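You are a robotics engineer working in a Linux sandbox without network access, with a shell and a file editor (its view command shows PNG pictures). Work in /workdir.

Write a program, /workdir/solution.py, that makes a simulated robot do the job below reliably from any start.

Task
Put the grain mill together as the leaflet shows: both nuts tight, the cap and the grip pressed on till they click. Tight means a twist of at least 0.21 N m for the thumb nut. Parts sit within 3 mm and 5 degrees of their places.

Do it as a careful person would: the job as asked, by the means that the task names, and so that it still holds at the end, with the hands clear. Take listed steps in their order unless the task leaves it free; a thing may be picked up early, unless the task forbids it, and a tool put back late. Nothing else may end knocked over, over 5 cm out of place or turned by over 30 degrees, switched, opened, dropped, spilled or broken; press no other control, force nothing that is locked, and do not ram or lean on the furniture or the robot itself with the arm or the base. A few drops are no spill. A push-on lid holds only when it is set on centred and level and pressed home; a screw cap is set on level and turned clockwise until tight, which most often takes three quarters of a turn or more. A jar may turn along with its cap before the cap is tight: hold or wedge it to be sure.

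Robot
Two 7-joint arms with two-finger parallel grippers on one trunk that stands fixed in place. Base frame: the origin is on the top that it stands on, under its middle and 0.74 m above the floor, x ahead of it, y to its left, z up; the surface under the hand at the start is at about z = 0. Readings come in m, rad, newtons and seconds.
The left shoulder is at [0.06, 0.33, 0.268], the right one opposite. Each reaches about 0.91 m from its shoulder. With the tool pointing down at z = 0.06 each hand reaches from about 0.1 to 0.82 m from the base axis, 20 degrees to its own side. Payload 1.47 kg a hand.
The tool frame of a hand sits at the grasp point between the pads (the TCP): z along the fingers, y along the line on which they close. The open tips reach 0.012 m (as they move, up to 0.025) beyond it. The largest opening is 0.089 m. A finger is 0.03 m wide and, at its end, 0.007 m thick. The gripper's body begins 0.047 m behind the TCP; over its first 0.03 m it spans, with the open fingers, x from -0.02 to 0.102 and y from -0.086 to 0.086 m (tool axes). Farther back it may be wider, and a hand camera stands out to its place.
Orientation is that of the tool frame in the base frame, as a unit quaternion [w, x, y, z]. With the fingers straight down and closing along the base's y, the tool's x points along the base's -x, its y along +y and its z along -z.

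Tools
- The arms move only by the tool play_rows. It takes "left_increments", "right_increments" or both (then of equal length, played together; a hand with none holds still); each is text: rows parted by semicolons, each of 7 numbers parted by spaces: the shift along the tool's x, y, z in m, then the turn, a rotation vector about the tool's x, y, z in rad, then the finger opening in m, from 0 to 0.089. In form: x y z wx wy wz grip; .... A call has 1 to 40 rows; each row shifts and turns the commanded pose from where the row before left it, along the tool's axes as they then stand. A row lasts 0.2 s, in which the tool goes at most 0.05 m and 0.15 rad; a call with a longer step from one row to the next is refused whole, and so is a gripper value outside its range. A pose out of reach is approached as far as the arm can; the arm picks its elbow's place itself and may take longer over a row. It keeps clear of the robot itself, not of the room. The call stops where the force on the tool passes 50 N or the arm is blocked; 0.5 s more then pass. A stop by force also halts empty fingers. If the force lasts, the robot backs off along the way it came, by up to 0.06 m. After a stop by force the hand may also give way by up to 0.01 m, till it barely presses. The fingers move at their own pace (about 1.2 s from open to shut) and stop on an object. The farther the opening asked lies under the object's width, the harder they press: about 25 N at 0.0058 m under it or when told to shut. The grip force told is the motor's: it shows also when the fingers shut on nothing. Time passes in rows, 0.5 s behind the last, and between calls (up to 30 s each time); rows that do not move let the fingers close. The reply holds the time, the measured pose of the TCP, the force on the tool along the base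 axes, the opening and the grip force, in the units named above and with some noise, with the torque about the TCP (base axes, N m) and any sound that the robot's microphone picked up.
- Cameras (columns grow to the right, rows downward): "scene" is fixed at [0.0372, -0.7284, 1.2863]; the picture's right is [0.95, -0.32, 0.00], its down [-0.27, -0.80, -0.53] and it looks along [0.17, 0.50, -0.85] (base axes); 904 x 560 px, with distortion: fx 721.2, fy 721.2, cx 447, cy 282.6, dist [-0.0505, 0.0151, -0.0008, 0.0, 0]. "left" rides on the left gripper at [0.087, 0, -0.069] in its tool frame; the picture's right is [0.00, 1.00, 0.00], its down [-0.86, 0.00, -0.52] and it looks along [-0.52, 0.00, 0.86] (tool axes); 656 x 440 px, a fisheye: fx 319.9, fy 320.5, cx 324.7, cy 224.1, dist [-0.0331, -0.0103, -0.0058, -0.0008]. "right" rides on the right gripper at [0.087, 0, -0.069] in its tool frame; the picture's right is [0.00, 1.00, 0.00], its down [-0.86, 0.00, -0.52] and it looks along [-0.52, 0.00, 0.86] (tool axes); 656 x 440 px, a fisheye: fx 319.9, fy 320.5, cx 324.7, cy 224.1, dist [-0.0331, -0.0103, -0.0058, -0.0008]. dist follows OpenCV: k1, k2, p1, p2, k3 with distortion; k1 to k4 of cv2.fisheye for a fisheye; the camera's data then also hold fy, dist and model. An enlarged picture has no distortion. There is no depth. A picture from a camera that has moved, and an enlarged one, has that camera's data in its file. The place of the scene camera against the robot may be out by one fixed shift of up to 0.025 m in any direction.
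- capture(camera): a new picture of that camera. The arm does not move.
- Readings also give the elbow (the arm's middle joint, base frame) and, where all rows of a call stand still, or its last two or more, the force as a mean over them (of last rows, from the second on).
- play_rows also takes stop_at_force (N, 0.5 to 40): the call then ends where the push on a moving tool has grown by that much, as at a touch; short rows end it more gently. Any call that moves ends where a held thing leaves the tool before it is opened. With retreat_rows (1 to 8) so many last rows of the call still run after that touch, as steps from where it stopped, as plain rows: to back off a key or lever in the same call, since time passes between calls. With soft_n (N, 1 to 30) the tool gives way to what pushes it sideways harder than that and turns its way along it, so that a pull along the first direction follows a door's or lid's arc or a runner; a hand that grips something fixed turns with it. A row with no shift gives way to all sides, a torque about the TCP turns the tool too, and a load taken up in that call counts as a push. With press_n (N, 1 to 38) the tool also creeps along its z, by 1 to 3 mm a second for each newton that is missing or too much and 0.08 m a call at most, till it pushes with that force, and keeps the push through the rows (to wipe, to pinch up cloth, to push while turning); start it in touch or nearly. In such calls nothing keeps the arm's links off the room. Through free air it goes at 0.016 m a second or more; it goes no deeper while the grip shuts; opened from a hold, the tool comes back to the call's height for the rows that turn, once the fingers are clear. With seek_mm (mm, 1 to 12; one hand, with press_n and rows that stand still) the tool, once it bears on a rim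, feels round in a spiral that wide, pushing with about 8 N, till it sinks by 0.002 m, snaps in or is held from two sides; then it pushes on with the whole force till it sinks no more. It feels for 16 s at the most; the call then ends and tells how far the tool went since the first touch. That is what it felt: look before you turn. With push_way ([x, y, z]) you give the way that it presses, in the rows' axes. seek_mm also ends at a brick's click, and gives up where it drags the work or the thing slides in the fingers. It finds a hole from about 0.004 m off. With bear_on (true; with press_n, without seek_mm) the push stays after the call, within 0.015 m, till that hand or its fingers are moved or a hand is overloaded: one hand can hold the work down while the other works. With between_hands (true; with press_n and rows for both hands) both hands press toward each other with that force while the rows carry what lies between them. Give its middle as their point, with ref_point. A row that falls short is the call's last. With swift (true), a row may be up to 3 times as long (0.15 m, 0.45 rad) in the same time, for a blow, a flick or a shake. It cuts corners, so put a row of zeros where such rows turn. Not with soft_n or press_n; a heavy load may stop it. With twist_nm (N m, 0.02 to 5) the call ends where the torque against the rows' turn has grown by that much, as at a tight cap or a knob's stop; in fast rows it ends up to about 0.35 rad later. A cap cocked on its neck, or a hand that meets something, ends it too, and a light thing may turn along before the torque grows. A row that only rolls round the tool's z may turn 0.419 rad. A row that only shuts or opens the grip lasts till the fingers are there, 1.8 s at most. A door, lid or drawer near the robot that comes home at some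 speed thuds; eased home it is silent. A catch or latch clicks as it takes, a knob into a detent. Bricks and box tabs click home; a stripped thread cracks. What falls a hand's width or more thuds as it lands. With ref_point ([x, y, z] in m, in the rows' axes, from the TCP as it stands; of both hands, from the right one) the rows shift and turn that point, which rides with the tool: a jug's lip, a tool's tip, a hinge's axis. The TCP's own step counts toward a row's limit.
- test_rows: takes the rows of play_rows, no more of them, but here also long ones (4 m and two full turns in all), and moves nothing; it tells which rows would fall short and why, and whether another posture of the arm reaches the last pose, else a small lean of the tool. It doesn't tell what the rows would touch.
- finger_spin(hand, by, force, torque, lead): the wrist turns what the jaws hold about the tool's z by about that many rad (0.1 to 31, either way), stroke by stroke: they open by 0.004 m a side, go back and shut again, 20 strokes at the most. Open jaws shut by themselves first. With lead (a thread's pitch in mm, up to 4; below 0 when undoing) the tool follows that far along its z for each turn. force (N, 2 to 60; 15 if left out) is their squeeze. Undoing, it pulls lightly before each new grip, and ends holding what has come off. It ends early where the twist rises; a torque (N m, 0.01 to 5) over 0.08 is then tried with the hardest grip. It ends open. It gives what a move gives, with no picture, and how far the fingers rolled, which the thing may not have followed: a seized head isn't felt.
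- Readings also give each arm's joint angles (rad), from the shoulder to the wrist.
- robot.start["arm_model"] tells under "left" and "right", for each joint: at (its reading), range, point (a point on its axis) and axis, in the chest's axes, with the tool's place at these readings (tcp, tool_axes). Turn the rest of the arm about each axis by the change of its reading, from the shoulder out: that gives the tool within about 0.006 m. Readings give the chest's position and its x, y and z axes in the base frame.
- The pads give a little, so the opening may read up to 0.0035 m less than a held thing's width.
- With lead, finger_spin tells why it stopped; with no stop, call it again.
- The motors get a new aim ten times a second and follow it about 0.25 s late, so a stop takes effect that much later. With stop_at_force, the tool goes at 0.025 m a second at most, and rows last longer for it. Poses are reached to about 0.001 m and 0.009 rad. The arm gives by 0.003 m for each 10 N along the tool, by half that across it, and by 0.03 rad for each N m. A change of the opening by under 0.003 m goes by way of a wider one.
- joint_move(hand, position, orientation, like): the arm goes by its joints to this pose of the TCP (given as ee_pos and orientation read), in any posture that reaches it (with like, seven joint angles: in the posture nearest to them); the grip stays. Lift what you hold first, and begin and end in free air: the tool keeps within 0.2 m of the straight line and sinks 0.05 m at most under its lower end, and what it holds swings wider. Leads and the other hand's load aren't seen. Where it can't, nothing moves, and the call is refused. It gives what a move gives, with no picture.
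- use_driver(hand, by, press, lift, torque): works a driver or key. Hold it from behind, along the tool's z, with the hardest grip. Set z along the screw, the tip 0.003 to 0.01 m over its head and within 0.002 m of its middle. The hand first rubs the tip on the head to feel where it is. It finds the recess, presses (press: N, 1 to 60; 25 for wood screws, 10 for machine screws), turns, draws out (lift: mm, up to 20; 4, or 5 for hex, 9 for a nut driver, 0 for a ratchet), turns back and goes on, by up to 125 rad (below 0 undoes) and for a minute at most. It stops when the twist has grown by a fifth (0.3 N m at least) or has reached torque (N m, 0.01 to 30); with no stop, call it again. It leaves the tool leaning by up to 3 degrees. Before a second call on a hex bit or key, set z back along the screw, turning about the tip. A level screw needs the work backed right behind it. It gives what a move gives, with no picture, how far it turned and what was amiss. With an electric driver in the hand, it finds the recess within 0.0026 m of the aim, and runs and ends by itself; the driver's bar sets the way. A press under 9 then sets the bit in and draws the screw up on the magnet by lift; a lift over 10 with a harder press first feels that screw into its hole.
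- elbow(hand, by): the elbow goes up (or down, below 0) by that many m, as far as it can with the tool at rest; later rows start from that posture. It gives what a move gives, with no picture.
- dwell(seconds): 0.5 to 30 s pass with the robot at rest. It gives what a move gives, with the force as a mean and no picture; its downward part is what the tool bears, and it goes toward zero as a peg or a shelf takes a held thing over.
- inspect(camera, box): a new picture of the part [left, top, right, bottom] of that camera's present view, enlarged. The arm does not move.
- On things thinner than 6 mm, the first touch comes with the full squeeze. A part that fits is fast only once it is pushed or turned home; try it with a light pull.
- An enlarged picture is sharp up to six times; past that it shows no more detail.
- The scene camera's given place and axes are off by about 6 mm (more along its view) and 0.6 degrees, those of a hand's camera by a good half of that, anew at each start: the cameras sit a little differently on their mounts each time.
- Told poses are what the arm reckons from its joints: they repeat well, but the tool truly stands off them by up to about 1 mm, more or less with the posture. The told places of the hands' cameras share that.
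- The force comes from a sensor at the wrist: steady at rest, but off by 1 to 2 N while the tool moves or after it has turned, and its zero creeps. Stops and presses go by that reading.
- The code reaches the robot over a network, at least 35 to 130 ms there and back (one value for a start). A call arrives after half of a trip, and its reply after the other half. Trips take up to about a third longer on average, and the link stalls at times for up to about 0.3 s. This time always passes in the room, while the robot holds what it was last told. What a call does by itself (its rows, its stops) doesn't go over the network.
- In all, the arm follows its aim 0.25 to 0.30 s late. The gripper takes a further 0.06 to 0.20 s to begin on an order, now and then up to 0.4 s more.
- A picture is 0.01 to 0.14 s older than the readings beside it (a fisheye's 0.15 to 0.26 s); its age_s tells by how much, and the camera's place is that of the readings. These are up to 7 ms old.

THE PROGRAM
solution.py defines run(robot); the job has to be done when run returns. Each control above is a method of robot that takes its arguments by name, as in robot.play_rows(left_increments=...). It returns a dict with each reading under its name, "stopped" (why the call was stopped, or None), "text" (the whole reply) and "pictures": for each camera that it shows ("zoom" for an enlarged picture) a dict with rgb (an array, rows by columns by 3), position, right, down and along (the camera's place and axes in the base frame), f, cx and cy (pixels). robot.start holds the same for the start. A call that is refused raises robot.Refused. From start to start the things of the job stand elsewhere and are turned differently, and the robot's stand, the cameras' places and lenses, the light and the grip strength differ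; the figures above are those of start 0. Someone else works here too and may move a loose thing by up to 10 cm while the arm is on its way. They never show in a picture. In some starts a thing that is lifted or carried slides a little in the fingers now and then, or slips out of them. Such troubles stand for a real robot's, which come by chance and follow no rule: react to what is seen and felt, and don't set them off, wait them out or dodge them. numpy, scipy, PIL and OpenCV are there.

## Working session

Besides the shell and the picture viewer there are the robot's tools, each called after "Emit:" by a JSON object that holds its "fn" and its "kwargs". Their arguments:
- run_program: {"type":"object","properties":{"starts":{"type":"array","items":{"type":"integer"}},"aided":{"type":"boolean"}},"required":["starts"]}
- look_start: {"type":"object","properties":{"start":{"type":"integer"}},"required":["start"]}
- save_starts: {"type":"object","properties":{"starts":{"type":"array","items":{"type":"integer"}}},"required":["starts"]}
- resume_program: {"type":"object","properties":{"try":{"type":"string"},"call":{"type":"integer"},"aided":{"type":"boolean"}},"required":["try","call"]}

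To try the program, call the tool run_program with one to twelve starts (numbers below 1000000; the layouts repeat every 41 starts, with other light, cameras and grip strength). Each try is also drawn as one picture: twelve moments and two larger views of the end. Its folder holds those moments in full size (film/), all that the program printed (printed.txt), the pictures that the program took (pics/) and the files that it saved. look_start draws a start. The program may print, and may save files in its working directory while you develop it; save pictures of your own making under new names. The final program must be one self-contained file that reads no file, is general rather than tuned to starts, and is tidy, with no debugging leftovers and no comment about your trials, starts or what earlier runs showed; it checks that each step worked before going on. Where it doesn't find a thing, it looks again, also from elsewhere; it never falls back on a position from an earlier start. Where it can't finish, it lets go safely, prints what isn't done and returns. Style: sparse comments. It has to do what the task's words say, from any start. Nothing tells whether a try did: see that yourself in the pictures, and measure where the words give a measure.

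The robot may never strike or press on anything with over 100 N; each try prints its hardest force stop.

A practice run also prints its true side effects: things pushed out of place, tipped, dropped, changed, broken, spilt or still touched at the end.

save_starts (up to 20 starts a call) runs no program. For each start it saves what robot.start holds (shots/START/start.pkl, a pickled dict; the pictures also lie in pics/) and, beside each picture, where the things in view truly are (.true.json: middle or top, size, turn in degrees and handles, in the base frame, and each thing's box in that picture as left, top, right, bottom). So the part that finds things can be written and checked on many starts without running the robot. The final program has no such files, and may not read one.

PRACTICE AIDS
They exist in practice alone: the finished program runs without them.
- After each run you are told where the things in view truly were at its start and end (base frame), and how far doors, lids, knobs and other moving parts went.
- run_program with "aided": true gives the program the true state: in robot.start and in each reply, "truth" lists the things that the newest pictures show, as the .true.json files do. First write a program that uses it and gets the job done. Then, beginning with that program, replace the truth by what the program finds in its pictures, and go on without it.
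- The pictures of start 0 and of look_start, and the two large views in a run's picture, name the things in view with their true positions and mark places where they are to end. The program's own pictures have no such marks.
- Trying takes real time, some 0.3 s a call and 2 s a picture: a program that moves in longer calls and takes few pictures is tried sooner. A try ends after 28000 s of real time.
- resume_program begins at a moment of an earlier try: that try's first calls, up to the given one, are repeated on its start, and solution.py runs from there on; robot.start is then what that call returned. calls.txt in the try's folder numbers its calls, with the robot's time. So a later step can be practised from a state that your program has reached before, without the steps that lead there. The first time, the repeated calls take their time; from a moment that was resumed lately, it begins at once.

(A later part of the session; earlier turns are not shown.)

Emit:
{"fn": "run_program", "kwargs": {"starts": [82,83,84,85,86,87,88,89,90,91], "aided": true}}

```text
start 82: the program ran to its end; ended at 1371 s after 793 calls; force stops 0; side effects: none; picture: runs/024_start82/film.png
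truly, at the start (base frame, m): meal drawer middle [0.659, 0.155, 0.019], turned 140.0 degrees; bearing bush middle [0.362, 0.21, 0.012], turned 72.0 degrees; bed stone middle [0.269, 0.247, 0.009], turned -148.0 degrees; spindle middle [0.405, -0.146, 0.09], turned -96.0 degrees; runner stone middle [0.475, 0.138, 0.01], turned 87.0 degrees; feed worm middle [0.475, 0.007, 0.011], turned -63.0 degrees; stone case middle [0.279, 0.468, 0.027], turned -35.0 degrees; grain hopper middle [0.547, 0.46, 0.023], turned 159.0 degrees; bridge bar middle [0.455, -0.236, 0.026], turned -96.0 degrees; pillar middle [0.396, -0.23, 0.053], turned -96.0 degrees; pillar middle [0.388, -0.305, 0.053], turned -96.0 degrees; crank middle [0.203, -0.235, 0.015], turned -20.0 degrees; thumb nut middle [0.077, -0.045, 0.008], turned -91.0 degrees; thumb nut middle [0.103, -0.24, 0.008], turned 94.0 degrees; spindle cap middle [0.388, -0.424, 0.008], turned 113.0 degrees; crank grip middle [0.531, -0.23, 0.025], turned 146.0 degrees
truly, at the end (base frame, m): meal drawer middle [0.342, 0.035, 0.027], turned -90.0 degrees; spindle middle [0.358, 0.036, 0.13], turned 0.0 degrees; runner stone middle [0.358, 0.035, 0.091], turned 0.0 degrees; feed worm middle [0.357, 0.035, 0.112], turned -180.0 degrees; stone case middle [0.359, 0.035, 0.089], turned 90.0 degrees; grain hopper middle [0.359, 0.035, 0.131], turned 151.0 degrees; bridge bar middle [0.358, 0.036, 0.166], turned -90.0 degrees; pillar middle [0.358, 0.106, 0.115], turned -30.0 degrees; pillar middle [0.357, -0.037, 0.115], turned -27.0 degrees; crank middle [0.358, -0.003, 0.193], turned -90.0 degrees; thumb nut middle [0.358, 0.107, 0.179], turned -131.0 degrees; thumb nut middle [0.358, -0.037, 0.179], turned -105.0 degrees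; spindle cap middle [0.358, 0.035, 0.208], turned -155.0 degrees; crank grip middle [0.358, -0.041, 0.221], turned 171.0 degrees
END 2113 16

start 83: the program ran to its end; ended at 1485 s after 834 calls; force stops 0; side effects: none; picture: runs/024_start83/film.png
truly, at the start (base frame, m): meal drawer middle [0.272, 0.252, 0.019], turned 113.0 degrees; bearing bush middle [0.39, 0.11, 0.012], turned 67.0 degrees; bed stone middle [0.498, 0.151, 0.009], turned 18.0 degrees; spindle middle [0.243, -0.195, 0.09], turned -79.0 degrees; runner stone middle [0.149, 0.457, 0.01], turned -72.0 degrees; feed worm middle [0.375, 0.004, 0.011], turned -163.0 degrees; stone case middle [0.311, 0.435, 0.027], turned -99.0 degrees; grain hopper middle [0.539, 0.303, 0.023], turned 41.0 degrees; bridge bar middle [0.318, -0.268, 0.026], turned -79.0 degrees; pillar middle [0.259, -0.279, 0.053], turned -79.0 degrees; pillar middle [0.273, -0.352, 0.053], turned -79.0 degrees; crank middle [0.085, -0.199, 0.015], turned 118.0 degrees; thumb nut middle [0.399, -0.084, 0.008], turned -151.0 degrees; thumb nut middle [0.337, -0.108, 0.008], turned 57.0 degrees; spindle cap middle [0.413, -0.138, 0.008], turned 103.0 degrees; crank grip middle [0.121, -0.038, 0.025], turned 167.0 degrees
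truly, at the end (base frame, m): meal drawer middle [0.242, 0.035, 0.027], turned -90.0 degrees; runner stone middle [0.258, 0.036, 0.091], turned -90.0 degrees; feed worm middle [0.258, 0.036, 0.112], turned 179.0 degrees; stone case middle [0.257, 0.034, 0.089], turned -90.0 degrees; grain hopper middle [0.257, 0.035, 0.131], turned -61.0 degrees; bridge bar middle [0.258, 0.036, 0.166], turned 90.0 degrees; pillar middle [0.258, 0.107, 0.115], turned -178.0 degrees; pillar middle [0.257, -0.037, 0.115], turned 16.0 degrees; crank middle [0.258, -0.002, 0.193], turned -90.0 degrees; thumb nut middle [0.258, -0.037, 0.179], turned -166.0 degrees; thumb nut middle [0.258, 0.107, 0.179], turned 32.0 degrees; spindle cap middle [0.258, 0.036, 0.208], turned 173.0 degrees; crank grip middle [0.259, -0.04, 0.221], turned 120.0 degrees
END 2216 16

start 84: the program ran to its end; ended at 1336 s after 786 calls; force stops 0; side effects: none; picture: runs/024_start84/film.png
truly, at the start (base frame, m): meal drawer middle [0.49, -0.015, 0.019], turned -179.0 degrees; bearing bush middle [0.606, -0.036, 0.012], turned 147.0 degrees; bed stone middle [0.269, 0.286, 0.009], turned -119.0 degrees; spindle middle [0.414, -0.304, 0.09], turned -84.0 degrees; runner stone middle [0.292, 0.074, 0.01], turned -4.0 degrees; feed worm middle [0.36, 0.062, 0.011], turned 48.0 degrees; stone case middle [0.379, 0.257, 0.027], turned 80.0 degrees; grain hopper middle [0.525, 0.321, 0.023], turned -1.0 degrees; bridge bar middle [0.482, -0.382, 0.026], turned -84.0 degrees; pillar middle [0.423, -0.388, 0.053], turned -84.0 degrees; pillar middle [0.431, -0.463, 0.053], turned -84.0 degrees; crank middle [0.287, -0.31, 0.017], turned 149.0 degrees; thumb nut middle [0.483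, -0.162, 0.008], turned -121.0 degrees; thumb nut middle [0.281, -0.38, 0.008], turned -148.0 degrees; spindle cap middle [0.159, -0.105, 0.008], turned -44.0 degrees; crank grip middle [0.261, -0.569, 0.025], turned -108.0 degrees
truly, at the end (base frame, m): meal drawer middle [0.342, -0.115, 0.027], turned -90.0 degrees; spindle middle [0.358, -0.114, 0.13], turned -90.0 degrees; runner stone middle [0.358, -0.114, 0.091], turned -180.0 degrees; feed worm middle [0.358, -0.114, 0.112], turned -180.0 degrees; stone case middle [0.358, -0.116, 0.089], turned -89.0 degrees; grain hopper middle [0.358, -0.116, 0.131], turned -82.0 degrees; bridge bar middle [0.358, -0.114, 0.166], turned 90.0 degrees; pillar middle [0.359, -0.043, 0.115], turned 15.0 degrees; pillar middle [0.358, -0.187, 0.115], turned 30.0 degrees; crank middle [0.358, -0.152, 0.193], turned -90.0 degrees; thumb nut middle [0.358, -0.187, 0.179], turned -85.0 degrees; thumb nut middle [0.358, -0.043, 0.179], turned -137.0 degrees; spindle cap middle [0.358, -0.114, 0.208], turned -173.0 degrees; crank grip middle [0.358, -0.191, 0.221], turned -39.0 degrees
END 2109 16

start 85: the program ran to its end; ended at 5219 s after 2603 calls; force stops 0; side effects: none; picture: runs/024_start85/film.png
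truly, at the start (base frame, m): meal drawer middle [0.446, 0.221, 0.019], turned 86.0 degrees; bearing bush middle [0.303, 0.044, 0.012], turned 172.0 degrees; bed stone middle [0.227, 0.307, 0.009], turned -75.0 degrees; spindle middle [0.244, -0.135, 0.09], turned -92.0 degrees; feed worm middle [-0.045, 0.227, 0.011], turned -178.0 degrees; stone case middle [0.199, 0.452, 0.027], turned -82.0 degrees; grain hopper middle [0.499, 0.41, 0.023], turned -8.0 degrees; bridge bar middle [0.301, -0.222, 0.026], turned -92.0 degrees; pillar middle [0.241, -0.219, 0.053], turned -92.0 degrees; pillar middle [0.238, -0.294, 0.053], turned -92.0 degrees; crank middle [0.359, -0.29, 0.015], turned 85.0 degrees; thumb nut middle [0.023, -0.125, 0.008], turned -121.0 degrees; thumb nut middle [0.098, -0.116, 0.008], turned -179.0 degrees; spindle cap middle [0.11, -0.193, 0.008], turned 59.0 degrees; crank grip middle [0.238, -0.049, 0.025], turned 121.0 degrees; grain mill leaflet middle [0.51, -0.074, 0.133], turned -90.0 degrees
truly, at the end (base frame, m): meal drawer middle [0.192, 0.085, 0.027], turned -90.0 degrees; spindle middle [0.208, 0.085, 0.13], turned 161.0 degrees; runner stone middle [0.208, 0.085, 0.091], turned 163.0 degrees; feed worm middle [0.208, 0.086, 0.112], turned -19.0 degrees; stone case middle [0.208, 0.086, 0.089], turned 90.0 degrees; grain hopper middle [0.208, 0.086, 0.131], turned -129.0 degrees; bridge bar middle [0.208, 0.085, 0.166], turned -90.0 degrees; pillar middle [0.208, 0.157, 0.115], turned 162.0 degrees; pillar middle [0.208, 0.013, 0.115], turned -29.0 degrees; crank middle [0.195, 0.05, 0.193], turned -111.0 degrees; thumb nut middle [0.208, 0.013, 0.179], turned 3.0 degrees; thumb nut middle [0.208, 0.157, 0.179], turned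 17.0 degrees; spindle cap middle [0.208, 0.085, 0.207], turned -66.0 degrees; crank grip middle [0.21, 0.008, 0.212], turned -157.0 degrees; peg board middle [0.241, -0.219, 0.017], turned -92.0 degrees; grain mill leaflet middle [0.51, -0.074, 0.133], turned -90.0 degrees
FAIL Trouble('crank grip: it is no longer where it was')
END 8438 15

start 86: the program ran to its end; ended at 1163 s after 715 calls; force stops 0; side effects: none; picture: runs/024_start86/film.png
truly, at the start (base frame, m): meal drawer middle [0.59, 0.151, 0.019], turned 138.0 degrees; bearing bush middle [0.49, -0.038, 0.012], turned 47.0 degrees; bed stone middle [0.253, 0.279, 0.009], turned 144.0 degrees; spindle middle [0.404, -0.194, 0.09], turned -72.0 degrees; runner stone middle [0.181, 0.38, 0.01], turned 59.0 degrees; feed worm middle [0.415, 0.161, 0.011], turned 95.0 degrees; stone case middle [0.382, 0.4, 0.027], turned -73.0 degrees; grain hopper middle [0.656, 0.393, 0.023], turned -27.0 degrees; bridge bar middle [0.488, -0.256, 0.026], turned -72.0 degrees; pillar middle [0.431, -0.275, 0.053], turned -72.0 degrees; pillar middle [0.454, -0.346, 0.053], turned -72.0 degrees; crank middle [0.195, 0.078, 0.015], turned 65.0 degrees; thumb nut middle [0.252, 0.198, 0.008], turned 33.0 degrees; thumb nut middle [0.138, -0.027, 0.008], turned -101.0 degrees; spindle cap middle [0.178, -0.195, 0.008], turned 115.0 degrees; crank grip middle [0.187, -0.096, 0.025], turned -5.0 degrees
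truly, at the end (base frame, m): meal drawer middle [0.342, 0.036, 0.027], turned -90.0 degrees; bearing bush middle [0.358, 0.035, 0.062], turned 29.0 degrees; bed stone middle [0.358, 0.035, 0.071], turned 90.0 degrees; spindle middle [0.358, 0.036, 0.13], turned -1.0 degrees; runner stone middle [0.358, 0.036, 0.091], turned -2.0 degrees; feed worm middle [0.358, 0.036, 0.112], turned 0.0 degrees; stone case middle [0.357, 0.034, 0.089], turned -90.0 degrees; grain hopper middle [0.357, 0.033, 0.131], turned -131.0 degrees; bridge bar middle [0.359, 0.036, 0.166], turned 90.0 degrees; pillar middle [0.359, 0.107, 0.115], turned 28.0 degrees; pillar middle [0.357, -0.037, 0.115], turned 16.0 degrees; crank middle [0.357, -0.002, 0.193], turned -91.0 degrees; thumb nut middle [0.358, 0.107, 0.179], turned 59.0 degrees; thumb nut middle [0.358, -0.037, 0.179], turned 173.0 degrees; spindle cap middle [0.358, 0.036, 0.208], turned -31.0 degrees; crank grip middle [0.357, -0.04, 0.221], turned -97.0 degrees
END 1817 16

start 87: the program ran to its end; ended at 1249 s after 729 calls; force stops 0; side effects: none; picture: runs/024_start87/film.png
truly, at the start (base frame, m): meal drawer middle [0.616, 0.079, 0.019], turned 95.0 degrees; bearing bush middle [0.484, 0.111, 0.012], turned -7.0 degrees; bed stone middle [0.33, 0.133, 0.009], turned 94.0 degrees; spindle middle [0.413, -0.295, 0.09], turned -80.0 degrees; runner stone middle [0.136, 0.207, 0.01], turned -84.0 degrees; feed worm middle [0.489, -0.168, 0.011], turned -36.0 degrees; stone case middle [0.371, 0.286, 0.027], turned -97.0 degrees; grain hopper middle [0.534, 0.244, 0.023], turned 72.0 degrees; bridge bar middle [0.487, -0.368, 0.026], turned -80.0 degrees; pillar middle [0.427,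 -0.379, 0.053], turned -80.0 degrees; pillar middle [0.441, -0.452, 0.053], turned -80.0 degrees; crank middle [0.474, -0.046, 0.015], turned 178.0 degrees; thumb nut middle [0.216, -0.064, 0.008], turned -100.0 degrees; thumb nut middle [0.194, -0.515, 0.008], turned -112.0 degrees; spindle cap middle [0.304, -0.209, 0.008], turned 72.0 degrees; crank grip middle [0.176, -0.229, 0.025], turned 63.0 degrees
truly, at the end (base frame, m): meal drawer middle [0.342, -0.065, 0.027], turned -90.0 degrees; bearing bush middle [0.358, -0.065, 0.062], turned 0.0 degrees; bed stone middle [0.358, -0.064, 0.071], turned 90.0 degrees; runner stone middle [0.359, -0.065, 0.091], turned 0.0 degrees; feed worm middle [0.359, -0.065, 0.112], turned -90.0 degrees; stone case middle [0.359, -0.066, 0.089], turned 90.0 degrees; grain hopper middle [0.358, -0.066, 0.131], turned 41.0 degrees; bridge bar middle [0.358, -0.065, 0.166], turned 90.0 degrees; pillar middle [0.358, -0.137, 0.115], turned 18.0 degrees; crank middle [0.358, -0.102, 0.193], turned -90.0 degrees; thumb nut middle [0.358, -0.137, 0.179], turned -168.0 degrees; thumb nut middle [0.358, 0.007, 0.179], turned -65.0 degrees; spindle cap middle [0.358, -0.064, 0.208], turned 64.0 degrees; crank grip middle [0.358, -0.141, 0.221], turned -123.0 degrees
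END 1938 16

start 88: the program ran to its end; ended at 1411 s after 802 calls; force stops 0; side effects: none; picture: runs/024_start88/film.png
truly, at the start (base frame, m): meal drawer middle [0.362, 0.112, 0.019], turned -141.0 degrees; bearing bush middle [0.18, -0.281, 0.012], turned 33.0 degrees; bed stone middle [0.056, 0.112, 0.009], turned 39.0 degrees; spindle middle [0.309, -0.295, 0.09], turned -92.0 degrees; runner stone middle [0.171, 0.089, 0.01], turned -142.0 degrees; feed worm middle [0.521, 0.047, 0.011], turned -131.0 degrees; stone case middle [0.222, 0.32, 0.027], turned 125.0 degrees; grain hopper middle [0.448, 0.274, 0.023], turned -8.0 degrees; bridge bar middle [0.366, -0.382, 0.026], turned -92.0 degrees; pillar middle [0.306, -0.38, 0.053], turned -92.0 degrees; pillar middle [0.303, -0.455, 0.053], turned -92.0 degrees; crank middle [0.098, -0.061, 0.015], turned 64.0 degrees; thumb nut middle [0.375, -0.072, 0.008], turned 161.0 degrees; thumb nut middle [0.148, -0.415, 0.008], turned -46.0 degrees; spindle cap middle [0.441, -0.408, 0.008], turned -81.0 degrees; crank grip middle [0.102, -0.206, 0.025], turned -61.0 degrees
truly, at the end (base frame, m): meal drawer middle [0.242, -0.066, 0.027], turned -90.0 degrees; bearing bush middle [0.258, -0.065, 0.062], turned 60.0 degrees; bed stone middle [0.258, -0.065, 0.071], turned -90.0 degrees; spindle middle [0.257, -0.064, 0.13], turned 0.0 degrees; runner stone middle [0.257, -0.064, 0.091], turned 179.0 degrees; feed worm middle [0.257, -0.064, 0.112], turned -91.0 degrees; stone case middle [0.258, -0.065, 0.089], turned 90.0 degrees; grain hopper middle [0.258, -0.065, 0.131], turned 93.0 degrees; bridge bar middle [0.258, -0.064, 0.166], turned 90.0 degrees; pillar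 middle [0.258, 0.007, 0.115], turned 15.0 degrees; pillar middle [0.258, -0.136, 0.115], turned -152.0 degrees; crank middle [0.257, -0.102, 0.193], turned -91.0 degrees; thumb nut middle [0.258, -0.137, 0.179], turned -145.0 degrees; thumb nut middle [0.258, 0.007, 0.179], turned 102.0 degrees; spindle cap middle [0.257, -0.064, 0.208], turned 166.0 degrees; crank grip middle [0.257, -0.141, 0.221], turned -61.0 degrees
END 2093 16

start 89: the program ran to its end; ended at 1266 s after 755 calls; force stops 0; side effects: none; picture: runs/024_start89/film.png
truly, at the start (base frame, m): meal drawer middle [0.564, 0.199, 0.019], turned 135.0 degrees; bearing bush middle [0.449, 0.2, 0.012], turned 22.0 degrees; bed stone middle [0.122, 0.103, 0.009], turned -51.0 degrees; spindle middle [0.392, -0.131, 0.09], turned -84.0 degrees; runner stone middle [0.233, 0.239, 0.01], turned -116.0 degrees; feed worm middle [0.465, -0.002, 0.011], turned -175.0 degrees; stone case middle [0.333, 0.451, 0.027], turned -96.0 degrees; grain hopper middle [0.546, 0.46, 0.023], turned -77.0 degrees; bridge bar middle [0.46, -0.21, 0.026], turned -84.0 degrees; pillar middle [0.401, -0.216, 0.053], turned -84.0 degrees; pillar middle [0.408, -0.29, 0.053], turned -84.0 degrees; crank middle [0.373, -0.37, 0.019], turned -86.0 degrees; thumb nut middle [0.437, 0.057, 0.008], turned 31.0 degrees; thumb nut middle [0.105, -0.212, 0.008], turned -75.0 degrees; spindle cap middle [0.188, -0.066, 0.008], turned -83.0 degrees; crank grip middle [0.337, -0.036, 0.025], turned 95.0 degrees
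truly, at the end (base frame, m): meal drawer middle [0.292, 0.086, 0.027], turned -90.0 degrees; bearing bush middle [0.308, 0.085, 0.062], turned 26.0 degrees; bed stone middle [0.308, 0.084, 0.071], turned 90.0 degrees; spindle middle [0.308, 0.086, 0.13], turned 0.0 degrees; runner stone middle [0.308, 0.086, 0.091], turned 180.0 degrees; feed worm middle [0.307, 0.085, 0.112], turned 90.0 degrees; stone case middle [0.307, 0.084, 0.089], turned -90.0 degrees; grain hopper middle [0.307, 0.085, 0.131], turned 150.0 degrees; bridge bar middle [0.308, 0.085, 0.166], turned -90.0 degrees; pillar middle [0.309, 0.157, 0.115], turned -2.0 degrees; pillar middle [0.309, 0.013, 0.115], turned -14.0 degrees; crank middle [0.307, 0.048, 0.193], turned -90.0 degrees; thumb nut middle [0.308, 0.013, 0.179], turned -14.0 degrees; thumb nut middle [0.308, 0.157, 0.179], turned 101.0 degrees; spindle cap middle [0.307, 0.086, 0.208], turned -107.0 degrees; crank grip middle [0.307, 0.009, 0.221], turned 91.0 degrees
END 1946 16

start 90: the program ran to its end; ended at 6173 s after 2817 calls; force stops 0; side effects: mill bush on the floor; picture: runs/024_start90/film.png
truly, at the start (base frame, m): meal drawer middle [0.678, 0.258, 0.019], turned 123.0 degrees; bearing bush middle [0.218, 0.038, 0.012], turned 28.0 degrees; bed stone middle [0.081, 0.151, 0.009], turned -101.0 degrees; spindle middle [0.408, -0.17, 0.09], turned -90.0 degrees; runner stone middle [0.176, 0.461, 0.01], turned -76.0 degrees; feed worm middle [0.12, -0.019, 0.011], turned -92.0 degrees; stone case middle [0.426, 0.361, 0.027], turned -62.0 degrees; grain hopper middle [0.544, 0.105, 0.023], turned -5.0 degrees; bridge bar middle [0.468, -0.255, 0.026], turned -90.0 degrees; pillar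 middle [0.408, -0.255, 0.053], turned -90.0 degrees; pillar middle [0.408, -0.33, 0.053], turned -90.0 degrees; crank middle [0.443, -0.458, 0.015], turned -14.0 degrees; thumb nut middle [0.297, 0.208, 0.008], turned 169.0 degrees; thumb nut middle [0.34, -0.096, 0.008], turned 149.0 degrees; spindle cap middle [0.212, -0.165, 0.008], turned 82.0 degrees; crank grip middle [0.282, -0.301, 0.025], turned -42.0 degrees
truly, at the end (base frame, m): meal drawer middle [0.342, 0.034, 0.027], turned -90.0 degrees; bed stone middle [0.081, 0.151, 0.009], turned -101.0 degrees; spindle middle [0.408, -0.17, 0.09], turned -90.0 degrees; runner stone middle [0.176, 0.461, 0.01], turned -76.0 degrees; feed worm middle [0.12, -0.019, 0.011], turned -92.0 degrees; stone case middle [0.426, 0.361, 0.027], turned -62.0 degrees; grain hopper middle [0.544, 0.105, 0.023], turned -5.0 degrees; bridge bar middle [0.468, -0.255, 0.026], turned -90.0 degrees; pillar middle [0.408, -0.255, 0.053], turned -90.0 degrees; pillar middle [0.408, -0.33, 0.053], turned -90.0 degrees; crank middle [0.443, -0.458, 0.015], turned -14.0 degrees; thumb nut middle [0.297, 0.208, 0.008], turned 169.0 degrees; thumb nut middle [0.34, -0.096, 0.008], turned 149.0 degrees; spindle cap middle [0.212, -0.165, 0.008], turned 82.0 degrees; crank grip middle [0.282, -0.301, 0.025], turned -42.0 degrees
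FAIL Trouble('bearing bush: it was not found')
END 11058 1

start 91: the program ran to its end; ended at 1251 s after 740 calls; force stops 0; side effects: none; picture: runs/024_start91/film.png
truly, at the start (base frame, m): meal drawer middle [0.545, 0.147, 0.019], turned -73.0 degrees; bearing bush middle [0.144, -0.157, 0.012], turned 154.0 degrees; bed stone middle [0.228, 0.167, 0.009], turned 35.0 degrees; spindle middle [0.367, -0.218, 0.09], turned -88.0 degrees; runner stone middle [0.124, 0.164, 0.01], turned -125.0 degrees; feed worm middle [0.353, 0.139, 0.011], turned 137.0 degrees; stone case middle [0.301, 0.394, 0.027], turned -108.0 degrees; grain hopper middle [0.498, 0.401, 0.023], turned 165.0 degrees; bridge bar middle [0.43, -0.3, 0.026], turned -88.0 degrees; pillar middle [0.37, -0.302, 0.053], turned -88.0 degrees; pillar middle [0.373, -0.377, 0.053], turned -88.0 degrees; crank middle [0.294, -0.386, 0.019], turned 180.0 degrees; thumb nut middle [0.118, -0.213, 0.008], turned -47.0 degrees; thumb nut middle [0.216, -0.432, 0.008], turned -19.0 degrees; spindle cap middle [0.434, -0.058, 0.008], turned 90.0 degrees; crank grip middle [0.238, -0.182, 0.025], turned -89.0 degrees
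truly, at the end (base frame, m): meal drawer middle [0.292, -0.014, 0.027], turned -90.0 degrees; bearing bush middle [0.308, -0.015, 0.062], turned 41.0 degrees; bed stone middle [0.308, -0.014, 0.071], turned 90.0 degrees; spindle middle [0.308, -0.015, 0.13], turned 1.0 degrees; runner stone middle [0.308, -0.014, 0.091], turned -89.0 degrees; feed worm middle [0.307, -0.015, 0.112], turned -89.0 degrees; stone case middle [0.308, -0.015, 0.089], turned 90.0 degrees; grain hopper middle [0.309, -0.015, 0.131], turned 111.0 degrees; bridge bar middle [0.308, -0.015, 0.166], turned -90.0 degrees; pillar middle [0.308, 0.057, 0.115], turned 15.0 degrees; pillar middle [0.308, -0.087, 0.115], turned 15.0 degrees; crank middle [0.309, -0.053, 0.193], turned -89.0 degrees; thumb nut middle [0.308, -0.087, 0.179], turned 105.0 degrees; thumb nut middle [0.308, 0.057, 0.179], turned -30.0 degrees; spindle cap middle [0.308, -0.015, 0.208], turned 138.0 degrees; crank grip middle [0.309, -0.091, 0.221], turned -165.0 degrees
END 1951 16
```

```bash
cd /workdir; for d in runs/024_*; do echo $d; grep -E 'TROUBLE|REFUSED|leant|LOSE|thud|FAIL' $d/log.txt | cut -c1-260 | head -30; done
```

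```text
runs/024_start82
[210 338s] TROUBLE runner stone Lost('it is no longer where it was') ['fetch', 'pick', 'take', 'track']
[215 346s] LOSE runner stone
[336 576s] LOSE grain hopper
[336 576s] TROUBLE grain hopper Lost('it slipped out of the fingers') ['fetch', 'pick', 'move', 'play', 'arrive']
runs/024_start83
[366 621s] LOSE bridge bar
[366 621s] TROUBLE bridge bar Lost('it slipped out of the fingers') ['fetch', 'pick', 'move', 'play', 'arrive']
[609 1011s] LOSE crank
[609 1011s] TROUBLE crank Lost('it slipped out of the fingers') ['fetch', 'make_room', 'move_aside', 'pick', 'move', 'play', 'arrive']
[661 1148s]   . joint_move {'hand': 'left'} heard: thud | stopped (left hand): the held thing left the tool; the commanded pose is now the measured one
[661 1148s] LOSE crank
[661 1148s] TROUBLE crank Lost('it slipped out of the fingers') ['fetch', 'make_room', 'move_aside', 'set_down', 'go', 'travel', 'swing', 'swing', 'arrive']
runs/024_start84
runs/024_start85
[193 296s] REFUSED joint_move it found no way there; nothing moved
[365 566s] TROUBLE feed worm Trouble('it does not go down to its seat') ['insert', 'lower']
[389 609s] TROUBLE feed worm Lost('it is no longer where it was') ['fetch', 'pick', 'take', 'track']
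[394 616s] LOSE feed worm
[874 1460s]   . play_rows {} heard: thud
[882 1476s] TROUBLE crank grip Trouble('it does not click') ['click_on']
[894 1490s] TROUBLE crank grip Lost('it is no longer where it was') ['take', 'track']
[899 1497s] LOSE crank grip
[1025 1741s] TROUBLE crank grip Trouble('it does not click') ['click_on']
[1051 1779s] TROUBLE crank grip Trouble('it does not click') ['click_on']
[1063 1794s] TROUBLE crank grip Lost('it is no longer where it was') ['take', 'track']
[1068 1800s] LOSE crank grip
[1349 2433s] REFUSED joint_move it found no way there; nothing moved
[1349 2433s] REFUSED joint_move it found no way there; nothing moved
[1350 2434s] REFUSED joint_move it found no way there; nothing moved
[1665 3144s] TROUBLE crank grip Lost('it was not found') []
[2369 4746s] TROUBLE crank grip Lost('it was not found') []
[2563 5169s] TROUBLE crank grip Trouble('it does not click') ['click_on']
[2584 5201s] TROUBLE crank grip Trouble('it does not click') ['click_on']
runs/024_start86
runs/024_start87
runs/024_start88
[160 257s] TROUBLE bearing bush Lost('the fingers did not close on it') ['fetch', 'make_room', 'move_aside', 'pick', 'take']
[168 270s] LOSE bearing bush
runs/024_start89
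[94 134s] TROUBLE meal drawer Lost('the fingers met something on their way to it') ['fit_drawer', 'move_aside', 'pick', 'take']
[100 141s] LOSE bed stone
runs/024_start90
[160 261s] TROUBLE bearing bush Lost('it is no longer where it was') ['fetch', 'pick', 'take', 'track']
[165 268s] LOSE bearing bush
[204 335s]   . play_rows {} head pan, tilt: [0.171, 1.037] | heard: thud
[204 335s] LOSE bearing bush
[204 335s] TROUBLE bearing bush Lost('it slipped out of the fingers') ['fetch', 'pick', 'move', 'play', 'arrive']
[241 401s]   . play_rows {} head pan, tilt: [0.171, 1.037] | heard: thud | stopped in row 6 (right hand): the held thing left the tool; the commanded pose is now the measured one
[241 401s] LOSE bearing bush
[241 401s] TROUBLE bearing bush Lost('it slipped out of the fingers') ['fetch', 'make_room', 'move_aside', 'set_down', 'move', 'play', 'arrive']
[243 404s]   . play_rows {} head pan, tilt: [0.171, 1.037] | heard: thud, thud
[637 1221s] TROUBLE bearing bush Lost('it was not found') []
[1013 2136s] TROUBLE bearing bush Lost('it was not found') []
[1357 2883s] TROUBLE bearing bush Lost('it was not found') []
[1724 3697s] TROUBLE bearing bush Lost('it was not found') []
[2085 4448s] TROUBLE bearing bush Lost('it was not found') []
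[2445 5294s] TROUBLE bearing bush Lost('it was not found') []
runs/024_start91
```

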